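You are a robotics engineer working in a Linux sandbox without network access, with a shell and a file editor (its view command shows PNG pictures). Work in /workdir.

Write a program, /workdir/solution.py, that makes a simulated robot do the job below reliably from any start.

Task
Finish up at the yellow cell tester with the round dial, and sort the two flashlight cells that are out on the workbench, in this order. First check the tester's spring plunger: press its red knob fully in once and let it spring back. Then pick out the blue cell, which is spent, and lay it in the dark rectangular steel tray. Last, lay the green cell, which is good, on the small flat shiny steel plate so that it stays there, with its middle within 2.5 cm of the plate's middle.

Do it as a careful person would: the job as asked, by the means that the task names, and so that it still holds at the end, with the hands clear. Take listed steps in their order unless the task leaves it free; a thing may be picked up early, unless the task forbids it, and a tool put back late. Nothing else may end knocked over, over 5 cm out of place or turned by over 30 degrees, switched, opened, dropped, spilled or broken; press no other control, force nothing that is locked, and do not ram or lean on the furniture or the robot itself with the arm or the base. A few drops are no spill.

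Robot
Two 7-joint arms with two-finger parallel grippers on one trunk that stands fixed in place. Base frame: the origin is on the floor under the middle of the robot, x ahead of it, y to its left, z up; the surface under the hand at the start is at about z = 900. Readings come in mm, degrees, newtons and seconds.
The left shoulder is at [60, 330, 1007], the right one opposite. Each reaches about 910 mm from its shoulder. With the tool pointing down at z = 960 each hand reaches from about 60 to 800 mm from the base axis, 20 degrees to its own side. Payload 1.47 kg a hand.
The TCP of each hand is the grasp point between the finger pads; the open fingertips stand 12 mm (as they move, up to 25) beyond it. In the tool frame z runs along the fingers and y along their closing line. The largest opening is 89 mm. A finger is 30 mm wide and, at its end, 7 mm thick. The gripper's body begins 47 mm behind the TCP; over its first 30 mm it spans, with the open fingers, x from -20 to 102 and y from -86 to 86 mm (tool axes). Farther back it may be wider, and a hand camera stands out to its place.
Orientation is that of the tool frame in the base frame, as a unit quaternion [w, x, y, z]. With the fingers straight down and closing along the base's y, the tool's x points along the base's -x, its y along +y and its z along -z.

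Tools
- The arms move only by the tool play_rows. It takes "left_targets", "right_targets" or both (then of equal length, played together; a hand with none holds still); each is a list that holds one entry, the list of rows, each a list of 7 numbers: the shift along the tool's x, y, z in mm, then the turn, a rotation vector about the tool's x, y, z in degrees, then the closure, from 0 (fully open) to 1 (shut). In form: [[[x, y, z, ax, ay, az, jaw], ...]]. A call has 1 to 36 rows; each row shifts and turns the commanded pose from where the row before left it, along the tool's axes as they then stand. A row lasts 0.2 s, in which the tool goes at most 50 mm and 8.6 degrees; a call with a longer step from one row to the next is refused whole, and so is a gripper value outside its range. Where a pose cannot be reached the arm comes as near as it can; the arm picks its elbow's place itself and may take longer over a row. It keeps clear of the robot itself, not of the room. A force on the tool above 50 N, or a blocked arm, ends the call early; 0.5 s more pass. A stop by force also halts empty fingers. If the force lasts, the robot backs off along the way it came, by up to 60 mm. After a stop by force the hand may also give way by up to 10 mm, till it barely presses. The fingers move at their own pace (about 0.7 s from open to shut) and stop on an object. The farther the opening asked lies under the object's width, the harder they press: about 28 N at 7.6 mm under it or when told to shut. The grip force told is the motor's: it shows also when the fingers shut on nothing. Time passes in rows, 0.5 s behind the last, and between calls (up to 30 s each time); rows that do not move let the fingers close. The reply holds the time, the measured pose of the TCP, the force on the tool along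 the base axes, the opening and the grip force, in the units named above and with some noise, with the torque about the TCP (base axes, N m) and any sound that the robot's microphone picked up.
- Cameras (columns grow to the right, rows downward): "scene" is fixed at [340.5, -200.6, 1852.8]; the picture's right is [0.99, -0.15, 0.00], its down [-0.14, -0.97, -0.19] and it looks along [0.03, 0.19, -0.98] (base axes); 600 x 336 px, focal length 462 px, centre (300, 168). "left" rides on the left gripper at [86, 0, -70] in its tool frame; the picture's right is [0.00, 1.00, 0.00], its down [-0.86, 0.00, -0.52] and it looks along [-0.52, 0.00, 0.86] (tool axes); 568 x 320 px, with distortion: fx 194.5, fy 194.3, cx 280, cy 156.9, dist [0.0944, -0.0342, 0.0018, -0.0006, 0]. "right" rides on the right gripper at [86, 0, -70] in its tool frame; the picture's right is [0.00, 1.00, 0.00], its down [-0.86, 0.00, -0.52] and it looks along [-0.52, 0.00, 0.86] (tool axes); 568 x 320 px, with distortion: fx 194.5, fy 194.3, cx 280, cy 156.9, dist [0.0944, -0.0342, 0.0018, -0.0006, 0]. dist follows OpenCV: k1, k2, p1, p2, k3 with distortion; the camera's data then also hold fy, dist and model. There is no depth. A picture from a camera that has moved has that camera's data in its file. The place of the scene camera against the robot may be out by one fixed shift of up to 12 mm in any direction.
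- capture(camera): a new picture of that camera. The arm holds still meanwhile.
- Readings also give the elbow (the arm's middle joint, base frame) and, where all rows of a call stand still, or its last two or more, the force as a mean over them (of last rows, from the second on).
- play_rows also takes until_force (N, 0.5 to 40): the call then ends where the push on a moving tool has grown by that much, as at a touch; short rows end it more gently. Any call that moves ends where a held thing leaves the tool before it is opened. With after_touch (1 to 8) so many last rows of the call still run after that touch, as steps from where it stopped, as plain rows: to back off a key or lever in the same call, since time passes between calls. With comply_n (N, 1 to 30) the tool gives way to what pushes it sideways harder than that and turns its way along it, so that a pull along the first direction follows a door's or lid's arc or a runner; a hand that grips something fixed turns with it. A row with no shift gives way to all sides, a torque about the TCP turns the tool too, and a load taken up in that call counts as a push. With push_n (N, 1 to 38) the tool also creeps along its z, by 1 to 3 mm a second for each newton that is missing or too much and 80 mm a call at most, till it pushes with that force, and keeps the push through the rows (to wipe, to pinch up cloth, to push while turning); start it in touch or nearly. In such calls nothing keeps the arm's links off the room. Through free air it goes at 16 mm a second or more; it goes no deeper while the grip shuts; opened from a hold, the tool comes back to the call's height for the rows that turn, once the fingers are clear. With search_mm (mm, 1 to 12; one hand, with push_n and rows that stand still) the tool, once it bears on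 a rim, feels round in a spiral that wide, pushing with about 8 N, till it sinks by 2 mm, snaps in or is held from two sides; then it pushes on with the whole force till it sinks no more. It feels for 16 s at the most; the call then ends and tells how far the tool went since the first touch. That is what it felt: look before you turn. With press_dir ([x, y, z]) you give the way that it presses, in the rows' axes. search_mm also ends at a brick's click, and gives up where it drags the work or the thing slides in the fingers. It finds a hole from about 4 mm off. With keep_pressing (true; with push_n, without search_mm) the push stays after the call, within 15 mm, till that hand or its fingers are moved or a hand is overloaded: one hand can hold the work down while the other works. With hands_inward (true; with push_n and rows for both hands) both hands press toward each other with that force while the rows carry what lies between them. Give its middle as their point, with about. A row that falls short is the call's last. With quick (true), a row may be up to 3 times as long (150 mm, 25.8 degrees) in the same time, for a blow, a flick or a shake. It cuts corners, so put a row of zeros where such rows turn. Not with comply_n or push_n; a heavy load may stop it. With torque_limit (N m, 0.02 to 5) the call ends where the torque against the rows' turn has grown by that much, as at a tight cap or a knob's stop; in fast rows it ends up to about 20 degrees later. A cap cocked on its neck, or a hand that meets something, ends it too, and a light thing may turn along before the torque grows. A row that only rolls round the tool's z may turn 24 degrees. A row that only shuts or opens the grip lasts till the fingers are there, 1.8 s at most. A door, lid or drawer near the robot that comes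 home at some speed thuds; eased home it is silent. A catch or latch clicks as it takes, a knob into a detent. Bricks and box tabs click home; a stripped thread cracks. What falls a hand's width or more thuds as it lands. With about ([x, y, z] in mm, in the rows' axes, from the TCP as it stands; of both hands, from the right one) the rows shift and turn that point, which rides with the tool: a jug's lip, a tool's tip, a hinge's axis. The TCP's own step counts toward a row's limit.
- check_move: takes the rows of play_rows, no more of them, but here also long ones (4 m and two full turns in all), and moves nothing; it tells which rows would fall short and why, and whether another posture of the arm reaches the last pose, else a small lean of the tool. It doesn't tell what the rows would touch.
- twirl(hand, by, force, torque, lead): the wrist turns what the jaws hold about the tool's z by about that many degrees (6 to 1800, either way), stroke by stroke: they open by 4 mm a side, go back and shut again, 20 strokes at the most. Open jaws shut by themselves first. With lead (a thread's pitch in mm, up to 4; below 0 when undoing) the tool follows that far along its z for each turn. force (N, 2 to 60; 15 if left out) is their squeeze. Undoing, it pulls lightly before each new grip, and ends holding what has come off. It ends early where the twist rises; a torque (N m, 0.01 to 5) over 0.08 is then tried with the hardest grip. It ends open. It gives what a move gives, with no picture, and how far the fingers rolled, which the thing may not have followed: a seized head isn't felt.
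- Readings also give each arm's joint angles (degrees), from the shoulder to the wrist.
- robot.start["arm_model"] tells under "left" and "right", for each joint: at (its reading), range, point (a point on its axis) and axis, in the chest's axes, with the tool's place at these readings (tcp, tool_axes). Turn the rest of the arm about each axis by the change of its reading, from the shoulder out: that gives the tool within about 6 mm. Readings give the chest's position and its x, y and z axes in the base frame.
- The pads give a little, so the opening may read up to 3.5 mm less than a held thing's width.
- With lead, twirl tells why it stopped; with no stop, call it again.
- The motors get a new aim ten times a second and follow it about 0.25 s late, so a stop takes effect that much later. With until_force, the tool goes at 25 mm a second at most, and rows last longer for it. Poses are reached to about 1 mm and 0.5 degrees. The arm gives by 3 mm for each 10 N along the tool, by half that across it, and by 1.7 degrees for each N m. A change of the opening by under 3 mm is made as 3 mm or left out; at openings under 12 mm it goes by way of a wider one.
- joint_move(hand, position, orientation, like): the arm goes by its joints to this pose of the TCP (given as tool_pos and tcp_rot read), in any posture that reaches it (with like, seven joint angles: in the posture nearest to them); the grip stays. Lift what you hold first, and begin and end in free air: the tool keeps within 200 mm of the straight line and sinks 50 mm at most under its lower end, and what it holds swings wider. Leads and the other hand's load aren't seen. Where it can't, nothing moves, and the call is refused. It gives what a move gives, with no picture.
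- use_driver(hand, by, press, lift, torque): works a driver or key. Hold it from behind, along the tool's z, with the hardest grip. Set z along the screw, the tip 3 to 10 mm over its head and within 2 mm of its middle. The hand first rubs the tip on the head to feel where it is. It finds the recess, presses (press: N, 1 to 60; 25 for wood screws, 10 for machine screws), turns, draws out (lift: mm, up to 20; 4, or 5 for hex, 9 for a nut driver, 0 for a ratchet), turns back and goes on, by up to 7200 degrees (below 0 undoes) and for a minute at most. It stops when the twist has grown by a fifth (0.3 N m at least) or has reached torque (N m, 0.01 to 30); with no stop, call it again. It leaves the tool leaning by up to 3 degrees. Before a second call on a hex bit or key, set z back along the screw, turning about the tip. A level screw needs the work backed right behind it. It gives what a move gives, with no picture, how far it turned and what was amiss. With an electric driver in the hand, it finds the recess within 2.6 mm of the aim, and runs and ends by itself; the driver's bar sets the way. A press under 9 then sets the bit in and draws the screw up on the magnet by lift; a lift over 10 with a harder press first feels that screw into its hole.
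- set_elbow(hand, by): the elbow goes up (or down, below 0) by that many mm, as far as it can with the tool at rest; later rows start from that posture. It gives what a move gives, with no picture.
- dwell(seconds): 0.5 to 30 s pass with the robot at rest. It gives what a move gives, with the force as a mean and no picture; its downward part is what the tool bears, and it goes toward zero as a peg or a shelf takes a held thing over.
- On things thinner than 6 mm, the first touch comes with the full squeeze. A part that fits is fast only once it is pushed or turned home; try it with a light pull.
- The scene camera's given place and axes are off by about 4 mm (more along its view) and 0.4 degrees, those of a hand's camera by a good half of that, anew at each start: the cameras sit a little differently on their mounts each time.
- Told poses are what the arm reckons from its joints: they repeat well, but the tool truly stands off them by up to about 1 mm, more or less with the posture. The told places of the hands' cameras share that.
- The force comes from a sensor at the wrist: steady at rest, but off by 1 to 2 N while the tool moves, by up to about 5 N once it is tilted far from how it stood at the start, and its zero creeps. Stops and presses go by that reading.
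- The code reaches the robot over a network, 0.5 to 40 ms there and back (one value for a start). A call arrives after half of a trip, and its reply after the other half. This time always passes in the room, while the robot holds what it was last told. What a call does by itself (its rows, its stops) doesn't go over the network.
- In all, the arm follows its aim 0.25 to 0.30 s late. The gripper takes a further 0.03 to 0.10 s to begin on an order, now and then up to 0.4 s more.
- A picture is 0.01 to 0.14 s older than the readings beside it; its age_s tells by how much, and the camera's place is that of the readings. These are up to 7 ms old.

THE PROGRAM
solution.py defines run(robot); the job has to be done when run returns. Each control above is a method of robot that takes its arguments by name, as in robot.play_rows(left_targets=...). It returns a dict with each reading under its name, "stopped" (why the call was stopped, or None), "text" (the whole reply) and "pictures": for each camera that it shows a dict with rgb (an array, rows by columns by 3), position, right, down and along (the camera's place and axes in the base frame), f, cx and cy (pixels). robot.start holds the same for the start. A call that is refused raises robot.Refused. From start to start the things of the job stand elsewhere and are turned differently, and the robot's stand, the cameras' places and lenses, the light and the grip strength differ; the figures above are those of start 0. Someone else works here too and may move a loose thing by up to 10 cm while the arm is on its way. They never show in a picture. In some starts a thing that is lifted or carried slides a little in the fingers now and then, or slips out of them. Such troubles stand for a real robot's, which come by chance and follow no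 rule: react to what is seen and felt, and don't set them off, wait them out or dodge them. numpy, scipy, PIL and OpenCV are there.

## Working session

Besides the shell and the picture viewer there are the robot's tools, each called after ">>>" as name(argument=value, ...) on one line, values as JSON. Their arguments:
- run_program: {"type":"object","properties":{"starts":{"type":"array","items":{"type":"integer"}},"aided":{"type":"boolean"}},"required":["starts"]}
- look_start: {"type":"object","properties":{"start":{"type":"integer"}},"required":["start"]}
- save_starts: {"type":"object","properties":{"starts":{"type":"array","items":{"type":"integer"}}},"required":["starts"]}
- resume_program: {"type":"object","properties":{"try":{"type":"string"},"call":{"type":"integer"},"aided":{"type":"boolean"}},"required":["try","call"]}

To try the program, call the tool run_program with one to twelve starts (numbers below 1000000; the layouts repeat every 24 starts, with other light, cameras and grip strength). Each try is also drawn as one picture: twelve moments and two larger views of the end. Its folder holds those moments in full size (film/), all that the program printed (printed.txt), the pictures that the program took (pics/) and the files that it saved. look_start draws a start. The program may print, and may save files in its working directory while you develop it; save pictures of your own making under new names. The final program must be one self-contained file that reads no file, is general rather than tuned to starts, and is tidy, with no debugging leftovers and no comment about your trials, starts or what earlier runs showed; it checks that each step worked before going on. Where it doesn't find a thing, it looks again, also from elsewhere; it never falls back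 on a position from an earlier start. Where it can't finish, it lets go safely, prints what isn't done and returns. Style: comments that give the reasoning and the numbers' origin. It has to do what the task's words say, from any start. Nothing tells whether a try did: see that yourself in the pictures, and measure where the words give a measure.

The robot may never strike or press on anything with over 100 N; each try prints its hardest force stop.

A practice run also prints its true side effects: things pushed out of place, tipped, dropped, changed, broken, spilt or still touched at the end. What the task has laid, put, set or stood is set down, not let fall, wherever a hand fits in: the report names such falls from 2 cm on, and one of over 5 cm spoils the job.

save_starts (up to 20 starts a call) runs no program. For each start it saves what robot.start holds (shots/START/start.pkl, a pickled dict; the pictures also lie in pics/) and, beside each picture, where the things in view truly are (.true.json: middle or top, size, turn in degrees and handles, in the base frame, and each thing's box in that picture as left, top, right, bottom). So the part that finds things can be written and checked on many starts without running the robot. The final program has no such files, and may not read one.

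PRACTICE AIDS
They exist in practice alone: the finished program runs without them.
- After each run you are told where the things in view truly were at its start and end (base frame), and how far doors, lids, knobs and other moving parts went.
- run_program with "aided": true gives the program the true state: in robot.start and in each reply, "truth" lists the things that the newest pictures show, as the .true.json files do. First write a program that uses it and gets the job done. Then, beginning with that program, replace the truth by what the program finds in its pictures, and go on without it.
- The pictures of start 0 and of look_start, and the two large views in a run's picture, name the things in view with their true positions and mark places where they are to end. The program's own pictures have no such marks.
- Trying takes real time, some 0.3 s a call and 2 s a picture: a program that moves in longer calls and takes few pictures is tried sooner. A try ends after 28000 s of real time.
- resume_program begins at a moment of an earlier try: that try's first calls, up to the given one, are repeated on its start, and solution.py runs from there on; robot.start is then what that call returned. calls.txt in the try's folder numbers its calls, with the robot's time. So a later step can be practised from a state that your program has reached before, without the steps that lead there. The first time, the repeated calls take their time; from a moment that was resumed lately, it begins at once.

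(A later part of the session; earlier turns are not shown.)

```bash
    if abs(cell[4]) < 8:
        grips += [(turn, CELL_LENGTH, (62, 70), (0, -4, 4, -8, 8), (0,)) for turn in (90, 270)]
    standing = abs(cell[4]) > 60
    for (turn, width, openings, forwards, asides), lean in itertools.product(grips, (-10, *LEANS)):
        yaw = cell[3] + turn
        there = [Stance(np.array([*destination[:2], BENCH + 75]), yaw + more, lean) for more in range(0, 360, 30)]
        if not any(map(hand.reaches, there)):
            continue
        # The tips end 2 mm short of the cell's underside, so that it can be set down on itself.
        deepest = CELL_RADIUS - 2 - corner_dip(lean)
        along = heading(yaw) if standing or width == CELL_LENGTH else heading(yaw, cell[4] * (1 - turn / 90))
        for opening, forward, aside, higher in itertools.product(openings, forwards, asides, (0, 3.5)):
            if deepest - higher < 3 or (standing and abs(forward) > 7):
                continue
            tips = cell[:3] + forward * along + aside * heading(yaw + 90) - (deepest - higher) * UP
            stance = stance_with_tips_at(tips, yaw, lean, width)
            if tips[2] - corner_dip(lean) < BENCH + 1:
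                continue
            if not (hand.reaches(stance) and hand.reaches(stance.clear_of_bench())):
                continue
            # Open fingers are shorter than shut ones: judge the room at their final depth.
            points = stance_with_tips_at(tips, yaw, lean, opening).place(gripper_points(opening))
            room = min(world.room(points, [name], 0.8), (opening - width) / 2 - abs(aside))
            cost = hand.strain(stance) + TURN_COST * abs(hand.yaw_change(stance))
            cost += 0.012 * forward ** 2 + 0.5 * higher + 0.03 * abs(lean) + 0.1 * abs(aside)
            cost += 0.0 if width == CELL_LENGTH else 1.5
            if standing:
                cost += 0.3 * lean  # held from behind, it can be leaned far enough to lie down
            if room > 1:
                options.append((min(room, 5) + 0.2 * min(room, 9) - cost, Grasp(stance, opening, width, room)))
    if not options:
        raise Trouble(f"the {hand.side} hand finds no room to grip the {name}")
    return max(options, key=lambda option: option[0])[1]


def plan_release(world, hand, spots, floor_box=None):
    """The stance at which the held cell comes to rest on one of the spots; the first is best."""
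    load, now = hand.load, hand.stance
    # Lean the hand so that a cell gripped on its sides is level.
    axis = now.axes @ load.axis
    ahead = axis @ heading(now.yaw)
    slope = wrap(np.degrees(np.arctan2(axis[2], ahead)), 180) if load.width < 40 else 0.0
    if abs(slope) > 60:
        slope = -abs(slope)
    lean = now.lean if abs(slope) < 5 else float(np.clip(now.lean - slope, -15, 25))
    shut, opened, options = load.points(load.width), load.points(load.width + RELEASE), []
    for spot, turn in itertools.product(spots, range(-180, 180, 15)):
        stance = Stance(np.zeros(3), now.yaw + turn, lean)
        offset = stance.place(load.centre)
        offset[2] = stance.place(shut)[:, 2].min()
        stance = stance.shifted(spot - offset)
        if hand.reaches(stance) and hand.reaches(stance.clear_of_bench()):
            room = world.room(stance.place(opened), [load.name, floor_box])
            cost = hand.strain(stance) + 2 * TURN_COST * abs(hand.yaw_change(stance))
            if room > 2:
                options.append((0.4 * min(room, 20) - cost - 0.05 * apart(spot, spots[0]), stance))
    if not options:
        raise Trouble(f"the {hand.side} hand finds no room to lay the {load.name} down")
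    return max(options, key=lambda option: option[0])[1]


def carrying_height(world, hand, goal):
    """The lowest height of the TCP for a clear way to the goal: a cell that slips then hardly
    falls or rolls. 46 mm passes over the tray's rim and small parts with a finger's breadth."""
    points = hand.load.points(hand.load.width)
    path = [stance.at_height(0).place(points) for stance in [hand.stance, *hand.path(goal, 10.0)]]
    z = BENCH + 46 - min(place[:, 2].min() for place in path)
    while z < TRAVEL_HEIGHT + 10:
        rooms = [world.room(place + z * UP, [hand.load.name], 10) for place in path]
        if min(rooms) > max(0, min(8, rooms[0] - 1, rooms[-1] - 1)):
            break
        z += 10
    return z


E
cat > p6_job.py <<'E'
# --------------------------------------------------------------------------------------------
# The job
# --------------------------------------------------------------------------------------------

ATTEMPTS = 8
TARGET_OF = {BLUE: (TRAY, TRAY_FLOOR), GREEN: (PLATE, PLATE_SLAB)}
CENTRED = 15.0  # of the 25 mm allowed on the plate, 10 are kept for the error of measuring


class Job:
    def __init__(self, robot):
        self.robot = robot
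        self.left, self.right = self.hands = Hand(robot, "left"), Hand(robot, "right")
        self.world = World()
        self.pressed = False
        self.laid = set()  # cells that were set down in their place, rather than fell there

    # ---- looking ----

    def loose_things(self):
        held = [hand.load.name for hand in self.hands if hand.load]
        return [name for name in THINGS if name not in held]

    def look(self, hand):
        """Take a picture from where the hand is; returns the view and the things that it shows."""
        view = hand.view()
        return view, self.world.observe(view, self.loose_things())

    def first_look(self):
        pictures = self.robot.start["pictures"]
        self.world.observe(View(pictures["scene"]), THINGS)
        for hand in self.hands:
            self.world.observe(hand.view_of(pictures[hand.side]), THINGS)

    def look_from_above(self, hand, point, height):
        hand.travel(hand.viewpoint(point, height), None if hand.load else FULL_OPENING)
        return self.look(hand)

    def search(self, hand, name, last_seen):
        """Look for a thing that is not where it was: round there, from overhead, then all over."""
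        def look_at(points):
            for point in points:
                if name not in self.world and hand.stretch(hand.viewpoint(point, 330)) < 620:
                    self.look_from_above(hand, point, 330)

        if last_seen is not None:
            look_at([last_seen])
        if name not in self.world:
            hand.travel(hand.rest)
            self.world.observe(View(self.robot.capture(camera="scene")["pictures"]["scene"]), [name])
        # At 330 mm the camera has a field of about 250 by 600 mm clear of the fingers.
        look_at([(x, y * hand.sign) for y, xs in ((0, (330, 500, 670)), (330, (670, 500, 330)),
                                                 (-200, (330, 500))) for x in xs])
        if name not in self.world:
            raise Trouble(f"the {name} is nowhere to be seen")

    def locate(self, hand, name, last_seen=None):
        """Bring a thing into the middle of the hand's view; returns that view."""
        height = 300 if name == TRAY else 240  # all of the tray just fits in at 300 mm
        for _ in range(4):
            if name not in self.world:
                self.search(hand, name, last_seen)
            last_seen = self.world[name]
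            view, shown = self.look_from_above(hand, last_seen, height)
            if name in shown and apart(self.world[name], last_seen) < 50:
                return view
            if name not in shown:
                self.world.forget(name)
        raise Trouble(f"the {name} cannot be made out from close by")

    def take_hand(self, names, attempt):
        """The hand on the side of these things (every third attempt, the other); the idle one rests."""
        side = sum(self.world[name][1] for name in names if name in self.world)
        hand, idle = self.hands if (side > 0) != (attempt % 3 == 2) else self.hands[::-1]
        if not idle.is_at(idle.rest, 5.0):
            idle.travel(idle.rest)
        return hand

    # ---- the plunger ----

    def knob_travel(self, hand):
        """How far in the knob is seen to be."""
        view, tester = hand.view(), self.world[TESTER]
        depths = np.arange(-8, STROKE + 8, 0.25)
        depth = depths[np.argmax([view.support([knob_patch(tester, d)]) for d in depths])]
        if view.rate(knob_patch(tester, depth)).match < FAIR_MATCH:
            raise Trouble("the knob is not beside the fingers")
        return depth

    def slide_tray(self, hand):
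        """Pinch a wall of the tray and slide it out of the knob's way."""
        shift, opening = plan_tray_shift(self.world, hand), 30
        stance = plan_tray_pinch(self.world, hand, shift, opening)
        tray = self.world[TRAY]
        hand.travel(stance.drawn_back(HOVER), opening)
        self.look(hand)
        if apart(self.world[TRAY], tray) > 6 or hand.feel_to(stance):
            raise Trouble("the tray's wall is not between the fingers")
        hand.grip(0)
        if hand.opening > 1.0:  # the wall is 3 mm thick
            hand.feel_to(hand.stance.shifted(shift), 10.0)  # the tray slides at about 1 N
            self.world.put(TRAY, tray + [*(hand.stance.position - stance.position)[:2], 0, 0, 0], 6.0)
        hand.grip(opening)

    def clear_the_knob(self, hand):
        """Move aside whatever leaves the fingers no room in front of the knob."""
        stance, _ = plan_press(self.world, hand)
        points = stance.place(gripper_points(0))
        for name in CELLS:
            if self.world.room(points, [other for other in THINGS if other != name]) < 3:
                self.pick(hand, name, self.world[name])
                self.set_aside(hand)
                return
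        self.slide_tray(hand)

    def press_plunger(self, attempt):
        if TESTER not in self.world:
            self.search(self.take_hand([], attempt), TESTER, None)
        knob = to_base(self.world[TESTER], [0, KNOB_FACE, KNOB_HEIGHT])
        hand = self.take_hand([], attempt) if knob[1] < 100 else self.take_hand([TESTER], attempt)
        for _ in range(3):
            self.locate(hand, TRAY)
            self.locate(hand, TESTER)
            stance, room = plan_press(self.world, hand)
            if room > 3:
                break
            self.clear_the_knob(hand)
        else:
            raise Trouble("there is no room in front of the knob")

        hand.travel(stance.drawn_back(HOVER), 0)
        self.look(hand)
        stance, room = plan_press(self.world, hand)
        if room < 1.5:
            raise Trouble("something has come in front of the knob")
        hand.travel_near(stance.drawn_back(HOVER - 15))
        if hand.feel_to(stance) and not hand.is_at(stance, 2.0):
            raise Trouble("the fingers met something in front of the knob")

        # One steady push in small steps, never easing, till the hand no longer follows its aim
        # and the knob is seen to have gone its stroke. 40 N is the most that a handle takes.
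        inward, at_rest = heading(self.world[TESTER][3] + 90), self.knob_travel(hand)
        pushed, reached = 0.0, []
        try:
            while not self.pressed and pushed < 60 and -hand.force @ inward < 42:
                step = 3.0 if reached else KNOB_GAP + STROKE / 2
                pushed += step
                if hand.push(step * inward):
                    break
                reached.append(hand.stance.position @ inward)
                if len(reached) > 2 and reached[-1] - reached[-3] < 1.2:
                    self.pressed = self.knob_travel(hand) - at_rest > STROKE - 2
        finally:
            hand.push(-pushed * inward)
        if not self.pressed:
            raise Trouble("the knob did not go fully in")
        self.sprung_back = abs(self.knob_travel(hand) - at_rest) < 2.5
        hand.rise()

    # ---- the cells ----

    def pick(self, hand, name, destination, last_seen=None):
        world = self.world
        first = self.locate(hand, name, last_seen)
        before = world[name]
        grasp = plan_grasp(world, hand, name, destination)
        hand.travel(grasp.stance.drawn_back(HOVER), grasp.opening)
        second, shown = self.look(hand)
        if name not in shown or apart(world[name], before) > 15:
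            raise Trouble(f"the {name} is no longer where it was seen")
        # Two views tell the height and tilt, which one view has to assume.
        level = world.fit_lying(second, name, world[name])
        free = fit([first, second], name, world[name], range(5))
        free[3:] = (free[3] + 180, 180 - free[4]) if free[4] > 90 else free[3:]
        is_level = abs(free[2] - level[2]) < 5 and abs(free[4]) < 8
        world.put(name, level if is_level else free, 3.0)

        grasp = plan_grasp(world, hand, name, destination)
        if abs(hand.opening - grasp.opening) > 3:
            hand.grip(grasp.opening)
        hand.travel_near(grasp.stance.drawn_back(HOVER - 15))
        if hand.feel_to(grasp.stance) and not hand.is_at(grasp.stance, 3.0):
            raise Trouble(f"the fingers met something beside the {name}")
        hand.grip(0)
        if not grasp.width - 5 < hand.opening < grasp.width + 4:
            hand.grip(grasp.opening)
            raise Trouble(f"the {name} is not between the fingers")

        # The closing fingers have centred the cell between them.
        load = Load.of(name, world[name], hand.stance, hand.opening)
        hand.load = load._replace(centre=load.centre * [1, 0, 1])
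        self.laid.discard(name)
        world.forget(name)
        lifted = hand.stance.drawn_back(30)
        hand.move(lifted, 8.0)
        if TESTER in world and outside_by(TESTER_CRADLE, to_own(world[TESTER], lifted.position)) < 25:
            hand.move(lifted.shifted(-35 * heading(world[TESTER][3])), 12.0)  # away from the dial

    def check_load(self, hand, view):
        """See how the cell sits in the fingers now: it may have slid."""
        load = hand.load
        free = (0, 1, 2, 4) if load.width < 40 else (0, 1, 2)
        pose = fit([view], load.name, load.pose(hand.stance), free)
        seen = Load.of(load.name, pose, hand.stance, load.width)
        if view.rate_thing(load.name, pose).match > FAIR_MATCH:
            hand.load = seen._replace(centre=seen.centre * [1, 0, 1])

    def carry(self, hand, goal):
        z = carrying_height(self.world, hand, goal)
        if z > hand.stance.position[2] + 3:
            hand.move(hand.stance.at_height(z), 12.0)
        if hand.stance.position[2] > z + 20:
            hand.move(goal.at_height(hand.stance.position[2]), 20.0)
        hand.move(goal.at_height(z), 20.0)

    def let_go(self, hand):
        load, hand.load = hand.load, None
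        self.world.put(load.name, load.pose(hand.stance), 8.0)
        hand.grip(load.width + RELEASE)
        hand.move(hand.stance.drawn_back(HOVER), 8.0)

    def lay(self, hand):
        """Lay the held cell on the middle of its target."""
        name, world = hand.load.name, self.world
        target, box = TARGET_OF[name]
        offsets = [(0, 0)] + ([(-35, 0), (35, 0), (0, -15), (0, 15)] if target == TRAY else [])
        last_seen = None

        def plan():
            return plan_release(world, hand, [to_base(world[target], [*xy, box[4]]) for xy in offsets], box)

        for _ in range(5):
            if target not in world:
                self.locate(hand, target, last_seen)
            last_seen, stance = world[target], plan()
            self.carry(hand, stance)
            view, shown = self.look(hand)
            self.check_load(hand, view)
            if target not in shown:
                world.forget(target)
                continue
            stance = plan()
            if apart(stance.position, hand.stance.position) > 15 or abs(hand.yaw_change(stance)) > 20:
                continue
            hand.move(stance.at_height(max(stance.position[2] + 20, hand.stance.position[2] - 10)), 12.0)
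            # A touch at another height than expected is not the target's floor. The cell may
            # have slid down in the fingers on the way, so look at it again before judging.
            touched = hand.feel_to(stance.shifted(-8 * UP))
            last_seen = world[target]
            view, shown = self.look(hand)
            self.check_load(hand, view)
            lowest = hand.stance.place(hand.load.points(hand.load.width))[:, 2].min()
            if (touched and target in shown and apart(world[target], last_seen) < 8
                    and abs(lowest - BENCH - box[4]) < 8):
                self.let_go(hand)
                self.laid.add(name)
                return
            hand.move(hand.stance.shifted(25 * UP), 8.0)
        raise Trouble(f"the {name} could not be set down on the {target}")

    def set_aside(self, hand):
        """Set the held cell down on the open bench in front of the tester."""
        tester = self.world[TESTER]
        spots = [to_base(tester, [x, y, 0]) for x in (-90, -130, -170) for y in range(-200, 201, 40)]
        spots.sort(key=lambda spot: apart(spot, hand.stance.position))
        stance = plan_release(self.world, hand, spots)
        self.carry(hand, stance)
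        hand.feel_to(stance.shifted(-8 * UP))
        self.let_go(hand)

    def lies_in_place(self, hand, name):
        """Look whether the cell lies where it should, and still does after two seconds."""
        target, box = TARGET_OF[name]
        self.locate(hand, target)
        for wait in (0, 2):
            if wait:
                self.robot.dwell(seconds=wait)
            if not {name, target} <= self.look(hand)[1]:
                return False
            cell = self.world[name]
            if name == GREEN:
                inside = apart(cell, self.world[target]) < CENTRED
            else:
                inside = outside_by(box, to_own(self.world[target], cell[:3])) < -CELL_LENGTH / 2
            if not inside or abs(cell[4]) > 30:
                return False
        return True

    def sort_cell(self, name, attempt):
        target = TARGET_OF[name][0]
        hand = self.take_hand([name, target], attempt)
        if name in self.laid and self.lies_in_place(hand, name):
            return
        last_seen = self.lost_at.pop(name, None)
        self.locate(hand, target)
        try:
            self.pick(hand, name, self.world[target], last_seen)
            self.lay(hand)
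        except Trouble:
            self.lost_at[name] = hand.stance.position
            raise
        if not self.lies_in_place(hand, name):
            raise Trouble(f"the {name} did not stay in its place")

    # ---- the whole ----

    def free_the_hands(self):
        for hand in self.hands:
            if hand.load:
                self.set_aside(hand)
            hand.rise()

    def persist(self, step):
        """Try a step till it works; False if it never does."""
        for attempt in range(ATTEMPTS):
            try:
                self.free_the_hands()
                step(attempt)
                return True
            except Trouble as trouble:
                print(f"Trouble: {trouble}.")
        return False

    def work(self):
        """Do the steps in their order; returns those that are not done."""
        self.lost_at = {}
        self.first_look()
        steps = [("press the plunger", self.press_plunger),
                 ("lay the blue cell in the tray", lambda attempt: self.sort_cell(BLUE, attempt)),
                 ("lay the green cell on the plate", lambda attempt: self.sort_cell(GREEN, attempt))]
        for index, (_, step) in enumerate(steps):
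            if not self.persist(step):
                return [text for text, _ in steps[index:]]
        return []

    def finish(self, attempt):
        for hand in self.hands:
            if not hand.is_at(hand.rest, 5.0):
                hand.travel(hand.rest)


def run(robot):
    job = Job(robot)
    undone = job.work()
    job.persist(job.finish)
    print(f"Not done: {'; '.join(undone)}." if undone else "Done.")
E
python3 - <<'E'
s=open('p1_head.py').read()
s=s.replace('''CAMERA_MOUNT = np.array([86.0, 0.0, -70.0])
''','''CAMERA_MOUNT = np.array([86.0, 0.0, -70.0])
SHOULDER = np.array([60.0, 330.0, 1007.0])  # the left one
TRAVEL_HEIGHT = BENCH + 135  # of the TCP: tips and a held cell then clear the tester by 25 mm
''')
s=s.replace('''def wrap(angle''','''def half_height(tilt):
    """From a cell's middle down to its lowest point."""
    slope = heading(0, tilt)
    return CELL_LENGTH / 2 * abs(slope[2]) + CELL_RADIUS * abs(slope[0])


def in_reach(point):
    """Whether a leaning hand could get there. What lies farther off is not part of the job."""
    return point[0] > 150 and apart((point[0], abs(point[1])), SHOULDER) < 790


def wrap(angle''')
open('p1_head.py','w').write(s)
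s=open('p2_see.py').read()
s=s.replace('''Rating = namedtuple("Rating", "match seen")
''','''Rating = namedtuple("Rating", "match seen")
# A thing is found anew by a good match, well seen; less is enough to confirm that it is still there.
GOOD_MATCH, WELL_SEEN = 0.7, 0.7
FAIR_MATCH, PARTLY_SEEN = 0.55, 0.25
''')
s=s.replace('''        self.picture = picture
''','''        self.picture, self.close = picture, len(fingers) > 0
''').replace("        if len(fingers):\n","        if self.close:\n")
s=s.replace('''    def magnification(''','''    def error(self, pose, seen):
        """How far off a place seen here may be: the camera's mounting, and 0.4 degrees of aim."""
        distance = np.linalg.norm(pose[:3] - self.eye)
        return ((1.5 if self.close else 14.0) + 0.008 * distance) / max(seen, 0.1) ** 2

    def magnification(''')
open('p2_see.py','w').write(s)
s=open('p4_hand.py').read()
s=s.replace('''    def viewpoint(''','''    def travel_near(self, goal):
        """Straight to a goal that is only a correction away; else by way of the travel height."""
        if self.is_at(goal, 30.0) and abs(self.yaw_change(goal)) < 30:
            self.move(goal, 10.0)
        else:
            self.travel(goal)

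    def viewpoint(''')
open('p4_hand.py','w').write(s)
E
cat > dev_tail.py <<'E'


# ---- DEV ----
import pickle as _pk, traceback as _tb, time as _tm
_run = run
_LOG = []
def _truths(things):
    T={t['name']:t for t in things}; o={}
    if 'cell tester plunger' in T:
        t=T['cell tester plunger']; h=t['handles'][0]; o[TESTER]=np.array([h[0],h[1]+85-t['now'],900,0,0]); o['now']=t['now']
    for n,k,dy in [(TRAY,'steel parts dish',90),(PLATE,'steel plate',0),(BLUE,'loose blue cell',0),(GREEN,'loose green cell',0)]:
        if k in T: o[n]=np.array([*T[k]['centre'],T[k]['yaw']+dy,T[k]['tilt']])
    return o
class _Spy:
    def __init__(s,r): s.r=r; s.start=r.start; s.Refused=r.Refused; s.n=0; s.T=_truths(r.start.get('truth',[])); s.t=0
    def __getattr__(s,k):
        f=getattr(s.r,k)
        def g(**kw):
            rep=f(**kw); s.n+=1
            s.T.update(_truths(rep.get('truth',[])))
            s.t=rep.get('time_s',s.t)
            if k=='play_rows':
                side='left' if 'left_targets' in kw else 'right'
                extra=[x for x in rep['text'].split('\n') if any(w in x for w in('stopped','reach','sound','heard','clear','short'))]
                print(f"#{s.n} t={s.t} {side[0]} {len(kw[side+'_targets'][0])}r {'feel' if 'until_force' in kw else ''} {rep[side+'_tool_pos']} F{rep[side+'_force']} w{rep[side+'_gripper_width']} J{[int(a) for a in rep[side+'_joint angles']]} {[e[:110] for e in extra] or ''}")
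            else: print(f"#{s.n} {k} {kw}")
            return rep
        return g
def run(robot):
    np.set_printoptions(precision=1,suppress=True,linewidth=200)
    spy=_Spy(robot)
    o1=World.observe_one
    def observe_one(self,view,name):
        r=o1(self,view,name)
        if name in self.poses:
            p=self.poses[name]; rt=view.rate_thing(name,p); e=''
            if name in spy.T:
                e=p-spy.T[name]; e[3]=wrap(e[3],180); e[2]*=name in CELLS
            if r or rt.seen>0.25: print(f"   see {name} {r} {p} m{rt.match:.2f} s{rt.seen:.2f} e{self.errors[name]:.1f} ERR {e}")
        else: print(f"   see {name} UNKNOWN")
        return r
    World.observe_one=observe_one
    v0=Hand.view_of
    def view_of(self,picture):
        _LOG.append(dict(n=spy.n,pic=picture,stance=tuple(self.stance),opening=self.opening,T=dict(spy.T),load=self.load and tuple(self.load)))
        return v0(self,picture)
    Hand.view_of=view_of
    def loud(name):
        f=globals()[name]
        def g(*a,**k):
            t=_tm.process_time(); r=f(*a,**k); 
            if not(name=='plan_press' and not a[0].errors): print(f"   {name} -> {r} ({_tm.process_time()-t:.1f}s)")
            return r
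        globals()[name]=g
    for n in ['plan_press','plan_tray_shift','plan_tray_pinch','plan_grasp','plan_release','carrying_height']: loud(n)
    k0=Job.knob_travel
    def kt(self,hand):
        r=k0(self,hand); print('   knob',r,'true',spy.T.get('now')); return r
    Job.knob_travel=kt
    c0=Job.check_load
    def cl(self,hand,view):
        b=hand.load.pose(hand.stance); c0(self,hand,view); p=hand.load.pose(hand.stance); rt=view.rate_thing(hand.load.name,p)
        print('   load',p,'change',p-b,f'm{rt.match:.2f} s{rt.seen:.2f}','true',spy.T.get(hand.load.name))
    Job.check_load=cl
    try: _run(spy)
    except Exception: _tb.print_exc(); print('CRASH',_tb.format_exc())
    finally: _pk.dump(_LOG,open('log.pkl','wb'))
E
cat > build.sh <<'E'
#!/bin/bash
cd /workdir; cat p1_head.py p2_see.py p3_world.py p4_hand.py p5_plan.py p6_job.py > clean.py
if [ "$1" = final ]; then cp clean.py solution.py; else cat clean.py dev_tail.py > solution.py; fi
python3 -m py_compile solution.py && wc -l solution.py
E
chmod +x build.sh; ./build.sh
```

```text
1312 solution.py
```

>>> run_program(starts=[0], aided=true)

```text
start 0: the program ran to its end; ended at 149 s after 94 calls; force stops 0; side effects: none; picture: runs/006_start0/film.png
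truly, at the start (base frame, mm): cell tester plunger middle [580.0, -127.0, 920.0], slid to -0.0 (shut 0.0, open 12.0); loose blue cell middle [572.0, -60.0, 928.0], turned -180.0 degrees; steel parts dish middle [413.0, -216.0, 915.0], turned 69.0 degrees; loose green cell middle [475.0, 14.0, 912.0], turned 90.0 degrees; steel plate middle [354.0, 155.0, 906.0], turned 21.0 degrees; dry wheel bearing middle [400.0, -400.0, 909.0], turned 90.0 degrees; thirteen millimetre wrench middle [280.0, -400.0, 902.0], turned 90.0 degrees; work light switch middle [421.0, 429.0, 933.0], turned to -24.0 degrees (shut -24.0, open 24.0); hub lug nut middle [700.0, 31.0, 917.0], turned 90.0 degrees; idler arm bushing middle [640.0, -400.0, 928.0], slid to 0.0 (shut 0.0, open 12.0); work light middle [380.0, 500.0, 933.0], turned -180.0 degrees
truly, at the end (base frame, mm): cell tester plunger middle [580.0, -127.0, 920.0], slid to -0.0 (shut 0.0, open 12.0); loose blue cell middle [572.0, -62.0, 926.0], turned -179.0 degrees; steel parts dish middle [413.0, -216.0, 915.0], turned 69.0 degrees; loose green cell middle [475.0, 14.0, 912.0], turned 90.0 degrees; steel plate middle [354.0, 155.0, 906.0], turned 21.0 degrees; dry wheel bearing middle [400.0, -400.0, 909.0], turned 90.0 degrees; thirteen millimetre wrench middle [280.0, -400.0, 902.0], turned 90.0 degrees; door remote door button middle [309.0, -593.0, 926.0], slid to -0.0 (shut 0.0, open 5.0); door remote middle [320.0, -590.0, 910.0], turned 105.0 degrees; idler arm bushing middle [640.0, -400.0, 928.0], slid to 0.0 (shut 0.0, open 12.0); idler arm middle [655.0, -439.0, 915.0], turned -70.0 degrees; blue shop rag middle [615.0, -568.0, 912.0], its own corners [[668.0, -631.0, 903.0], [673.0, -621.0, 909.0], [689.0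, -611.0, 910.0], [668.0, -630.0, 919.0]], 29% lying open
truly, parts that move: cell tester plunger slides from 0 (shut) to 12 (open) mm: -0 at the start, -0 to 12 on the way, -0 at the end; work light switch turns from -24 (shut) to 24 (open) degrees: -24 at the start, -24 to -24 on the way, -24 at the end; idler arm bushing slides from 0 (shut) to 12 (open) mm: 0 at the start, 0 to 0 on the way, 0 at the end; door remote door button slides from 0 (shut) to 5 (open) mm: -0 at the start, -0 to -0 on the way, -0 at the end; bearing packer ram slides from 0 (shut) to 42 (open) mm: -0 at the start, -0 to -0 on the way, -0 at the end
cell True [476.6  11.7 912.   89.1   0. ] m0.72 s1.00 e2.6 ERR [ 1.6 -2.3  0.  -0.9  0. ]
#84 t=131.9 r 6r  [502.0, -66.9, 1158.8] F[-0.1, -0.3, 0.1] w88.7 J[159, -24, -107, 70, -23, 101, -138] 
#85 capture {'camera': 'right'}
   see tester True [578.2 -60.9 900.    0.4   0. ] m0.93 s1.00 e4.4 ERR [-1.8 -0.9  0.   0.4  0. ]
   see tray True [ 413.  -217.   930.   159.6    0. ] m0.95 s0.56 e3.8 ERR [ 0.  -1.   0.   0.6  0. ]
   see plate True [355.9 153.5 912.   21.6   0. ] m0.83 s0.39 e3.8 ERR [ 1.9 -1.5  0.   0.6  0. ]
   see blue cell UNKNOWN
   see green cell True [476.6  11.7 912.   89.1   0. ] m0.94 s1.00 e2.6 ERR [ 1.6 -2.3  0.  -0.9  0. ]
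#86 t=135.6 r 9r  [332.0, -361.9, 1180.9] F[0.4, 0.0, -0.2] w88.7 J[144, 36, -163, 111, 9, 103, -175] 
#87 capture {'camera': 'scene'}
   see blue cell True [572.4 -55.3 928.   -1.8   0. ] m0.78 s1.00 e21.7 ERR [  0.4   6.7   2.   -2.8 -22. ]
#88 t=138.6 r 10r  [570.1, -54.2, 1068.9] F[0.3, 0.5, 0.0] w88.7 J[168, -33, -118, 70, -28, 91, -138] 
#89 capture {'camera': 'right'}
   see tester True [578.9 -60.6 900.    0.5   0. ] m0.91 s1.00 e3.6 ERR [-1.1 -0.6  0.   0.5  0. ]
   see tray True [ 413.  -217.   930.   159.6    0. ] m1.00 s0.26 e3.8 ERR [ 0.  -1.   0.   0.6  0. ]
   see blue cell True [572.  -62.7 924.7   0.9 -23.6] m1.00 s1.00 e3.4 ERR [ -0.   -0.7  -1.3  -0.1 -45.6]
   see green cell True [475.6  11.7 912.   89.9   0. ] m1.00 s1.00 e3.4 ERR [ 0.6 -2.3  0.  -0.1  0. ]
   plan_grasp -> Grasp(stance=Stance(position=array([550.6, -63.1, 948.8]), yaw=np.float64(0.9249845006781122), lean=20), opening=38, width=24.0, room=3.4582398385430357) (0.7s)
#90 t=141.8 r 4r  [519.0, -64.0, 1035.3] F[0.5, -0.1, 0.0] w37.5 J[136, 9, -106, 114, 0, 51, -149] 
#91 t=143.2 r 4r  [536.2, -62.9, 991.1] F[0.2, 0.2, -0.1] w37.5 J[137, -9, -102, 115, -26, 48, -131] 
#92 capture {'camera': 'right'}
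   see tester True [578.9 -60.6 900.    0.5   0. ] m0.83 s0.37 e3.6 ERR [-1.1 -0.6  0.   0.5  0. ]
   see blue cell False [572.  -62.7 924.7   0.9 -23.6] m0.76 s1.00 e3.4 ERR [ -0.   -0.7  -1.3  -0.1 -45.6]
   see green cell True [476.5  11.8 912.   89.9   0. ] m1.00 s1.00 e2.7 ERR [ 1.5 -2.2  0.  -0.1  0. ]
Trouble: the blue cell is no longer where it was seen.
#93 t=145.8 r 4r  [519.7, -63.1, 1034.8] F[0.1, 0.3, -0.1] w37.5 J[113, -9, -75, 113, -25, 55, -132] 
#94 t=148.5 r 10r  [329.0, -360.1, 1179.4] F[0.2, 0.3, 0.0] w37.5 J[71, -53, -33, 109, -29, 115, -118] 
Not done: lay the blue cell in the tray; lay the green cell on the plate.
```

```bash
cd /workdir && head -c 6000 runs/006_start0/printed.txt; wc -l p*_*.py dev_tail.py
```

```text
   see tester True [576.1 -53.2 900.    0.5   0. ] m0.95 s1.00 e21.9 ERR [-3.9  6.8  0.   0.5  0. ]
   see tray UNKNOWN
   see plate UNKNOWN
   see blue cell True [568.4 -52.6 928.    0.7   0. ] m1.00 s1.00 e21.7 ERR [-3.6  7.4  0.   0.7  0. ]
   see green cell True [470.7  19.9 912.   90.1   0. ] m1.00 s1.00 e21.8 ERR [-4.3  5.9  0.   0.1  0. ]
   see tester True [581.6 -61.3 900.   -0.    0. ] m0.76 s0.67 e11.2 ERR [ 1.6 -1.3  0.  -0.   0. ]
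   see tray True [ 412.5 -215.8  930.   159.5    0. ] m0.96 s0.72 e9.5 ERR [-0.5  0.2  0.   0.5  0. ]
   see plate True [355.9 153.5 912.   21.6   0. ] m1.00 s1.00 e3.8 ERR [ 1.9 -1.5  0.   0.6  0. ]
   see green cell True [477.   13.1 912.   90.    0. ] m1.00 s1.00 e4.2 ERR [ 2.  -0.9  0.   0.   0. ]
   see tester True [581.6 -61.3 900.   -0.    0. ] m0.70 s0.63 e11.2 ERR [ 1.6 -1.3  0.  -0.   0. ]
   see tray True [ 412.2 -216.7  930.   159.6    0. ] m0.94 s1.00 e4.2 ERR [-0.8 -0.7  0.   0.6  0. ]
   see plate True [355.9 153.5 912.   21.6   0. ] m0.73 s1.00 e3.8 ERR [ 1.9 -1.5  0.   0.6  0. ]
   see blue cell True [568.1 -61.4 928.    2.7   0. ] m0.97 s1.00 e5.1 ERR [-3.9 -1.4  0.   2.7  0. ]
   see green cell True [471.4   9.8 912.   88.5   0. ] m0.99 s1.00 e4.9 ERR [-3.6 -4.2  0.  -1.5  0. ]
#1 t=4.5 l 8r  [329.3, 360.3, 1179.6] F[0.1, 0.1, 0.1] w88.7 J[34, -39, -22, 111, -14, 105, -141] 
#2 t=5.6 r 3r  [389.2, -214.1, 1130.2] F[-0.1, 0.1, 0.1] w88.7 J[64, -29, -31, 112, -15, 93, -137] 
#3 capture {'camera': 'right'}
   see tester True [576.4 -62.1 900.   -0.2   0. ] m0.92 s0.85 e6.8 ERR [-3.6 -2.1  0.  -0.2  0. ]
   see tray True [ 413.2 -217.3  930.   159.5    0. ] m0.94 s1.00 e3.8 ERR [ 0.2 -1.3  0.   0.5  0. ]
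   see plate True [355.9 153.5 912.   21.6   0. ] m0.73 s0.33 e3.8 ERR [ 1.9 -1.5  0.   0.6  0. ]
   see blue cell True [568.1 -61.4 928.    2.7   0. ] m1.00 s0.26 e5.1 ERR [-3.9 -1.4  0.   2.7  0. ]
   see green cell True [472.2   9.6 912.   89.    0. ] m1.00 s1.00 e4.7 ERR [-2.8 -4.4  0.  -1.   0. ]
#4 t=8.1 r 7r  [574.2, -60.8, 1070.5] F[0.0, -0.1, 0.2] w88.7 J[56, 26, -41, 71, 17, 88, -164] 
#5 capture {'camera': 'right'}
   see tester True [579.1 -60.9 900.    0.5   0. ] m0.91 s1.00 e3.6 ERR [-0.9 -0.9  0.   0.5  0. ]
   see tray True [ 413.2 -217.3  930.   159.5    0. ] m1.00 s0.26 e3.8 ERR [ 0.2 -1.3  0.   0.5  0. ]
   see blue cell True [571.9 -60.7 928.    0.1   0. ] m1.00 s1.00 e3.3 ERR [-0.1 -0.7  0.   0.1  0. ]
   see green cell True [475.6  11.5 912.   89.8   0. ] m1.00 s1.00 e3.4 ERR [ 0.6 -2.5  0.  -0.2  0. ]
   plan_press -> (Stance(position=array([ 580. , -164.9,  935.3]), yaw=np.float64(0.4850619393262723), lean=0), 11.999999999999922) (0.1s)
#6 t=10.0 r 4r  [580.0, -165.0, 1034.0] F[-0.1, 0.0, -0.2] w0.0 J[55, 17, -45, 89, 13, 78, -172] 
#7 t=11.4 r 4r  [579.9, -165.0, 980.5] F[-0.1, -0.1, 0.1] w0.0 J[57, 19, -46, 96, 14, 70, -173] 
#8 capture {'camera': 'right'}
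   see tester True [579.1 -60.9 900.    0.5   0. ] m0.89 s0.76 e3.6 ERR [-0.9 -0.9  0.   0.5  0. ]
   see blue cell True [570.8 -62.  928.    5.2   0. ] m0.83 s1.00 e2.9 ERR [-1.2 -2.   0.   5.2  0. ]
   plan_press -> (Stance(position=array([ 580. , -164.9,  935.3]), yaw=np.float64(0.4850619393262723), lean=0), 11.999999999999922) (0.1s)
#9 t=13.5 r 3r  [580.0, -164.5, 965.8] F[0.1, 0.0, -0.1] w0.0 J[57, 19, -46, 98, 15, 68, -173] 
#10 t=16.5 r 12r feel [580.2, -164.8, 934.7] F[0.0, 0.0, 0.1] w0.0 J[56, 21, -44, 101, 16, 63, -174] 
#11 capture {'camera': 'right'}
   knob -0.25 true -0.0
#12 t=18.4 r 6r  [580.5, -153.1, 935.3] F[-0.5, -2.4, 0.3] w0.0 J[56, 22, -43, 100, 16, 64, -173] 
#13 t=19.6 r 3r  [580.3, -151.0, 935.3] F[1.0, -3.0, -0.1] w0.0 J[56, 22, -43, 100, 16, 64, -172] 
#14 t=20.7 r 3r  [580.4, -148.6, 935.3] F[0.3, -3.9, 0.2] w0.0 J[56, 22, -43, 100, 16, 64, -172] ['heard: click']
#15 t=21.9 r 3r  [580.4, -145.8, 935.4] F[-0.4, -5.1, 0.2] w0.0 J[56, 22, -43, 99, 16, 64, -172] 
#16 t=23.1 r 3r  [580.4, -145.8, 935.4] F[-2.0, -8.2, 1.0] w0.0 J[56, 22, -43, 99, 16, 64, -171] 
#17 t=24.2 r 3r  [580.4, -145.7, 935.5] F[-4.7, -12.4, 1.9] w0.0 J[56, 22, -43, 99, 16, 64, -171] 
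#18 capture {'camera': 'right'}
   knob 11.5 true 12.0
#19 t=27.1 r 11r  [580.7, -164.3, 935.5] F[-0.1, 0.0, 0.2] w0.0 J[57, 21, -45, 101, 17, 64, -174] 
#20 capture {'camera': 'right'}
   knob -0.5 true -0.0
#21 t=29.1 r 6r  [580.2, -164.9, 1034.1] F[0.0, 0.0, 0.1] w0.0 J[55, 17, -45, 89, 12, 78, -171] 
#22 t=31.0 r 6r  [390.4, -214.2, 1130.2] F[0.0, -0.1, 0.1] w88.7 J[64, -29, -31, 112, -14, 93, -137] 
#23 capture {'camera': 'right'}
   see tester True [579.1 -60.9 900.    0.5   0. ] m0.83 s0.85 e3.6 ERR [-0.9 -0.9  0.   0.5  0. ]
   see tray True [ 413.1 -217.1  930.   159.6    0. ] m0.93 s1.00 e3.8 ERR [ 0.1 -1.1  0.   0.6  0. ]
   see plate True [355.9 153.5 912.   21.6   0. ] m0.76 s0.32 e3.8 ERR [ 1.9 -1.5  0.   0.6  0. ]
   see green cell True [475.6  11.5 912.   89.8   0. ] m0.83 s1.00 e3.4 ERR [ 0.6 -2.5  0.  -0.2  0. ]
#24 t=33.8 r 7r  [570.1, -61.6, 1070.8] F[-0.2, -0.3, 0.0] w88.7 J[56, 25, -40, 72, 16, 87, -164] 
#25 capture {'camera': 'right'}
   see tester True [579.  -60.6 900.    0.4   0. ] m0.91 s1.00 e3.6 ERR [-1.  -0.6  0.   0.4  0. ]
   see tray True [ 413.1 -217.1  930.   159.6    0. ] m1.00 s0.28 e3.8 ERR [ 0.1 -1.1  0.   0.6  0. ]
   see blue cell True [572.2 -60.7 928.    0.    0. ] m1.00 s1.00 e3.3 ERR [ 0.2 -0.7  0.   0.   0. ]
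   see green cell True [475.6  11.7 912.   89.9   0. ] m1.00 s1.00 e3.4 ERR [ 0.6 -2.3  0.  -0.1  0. ]
   plan_grasp -> Grasp(stance=Stance(position=array([553.2, -62.2, 942.9]), yaw=np.float64(0.04723411682229717), lean=0), opening=38, width=24.0, room=3.943511024087126) (0.8s)
#26 t=36.0 r 2r  [552.5, -62.6, 1034.8] F[-0.1, -0.1, 0.1] w38.1 J[63, 21, -43, 84, 14, 80, -161] 
#27 t=37.4 r 4r  [553.6, -62.1, 987.7] F[-0.1, -0.2, 0.2] w38.1 J[62, 21, -41, 91, 15, 72, -161] 
#28 capture {'camera': 'right'}
   see tester True [579.  -60.6 900.    0.4   0. ] m0.83 s0.33 e3.6 ERR [-1.  -0.6  0.   0.4  0. ]
   see blue cell True [571.  153 p1_head.py
  246 p2_see.py
  106 p3_world.py
  236 p4_hand.py
  158 p5_plan.py
  346 p6_job.py
   67 dev_tail.py
 1312 total
```

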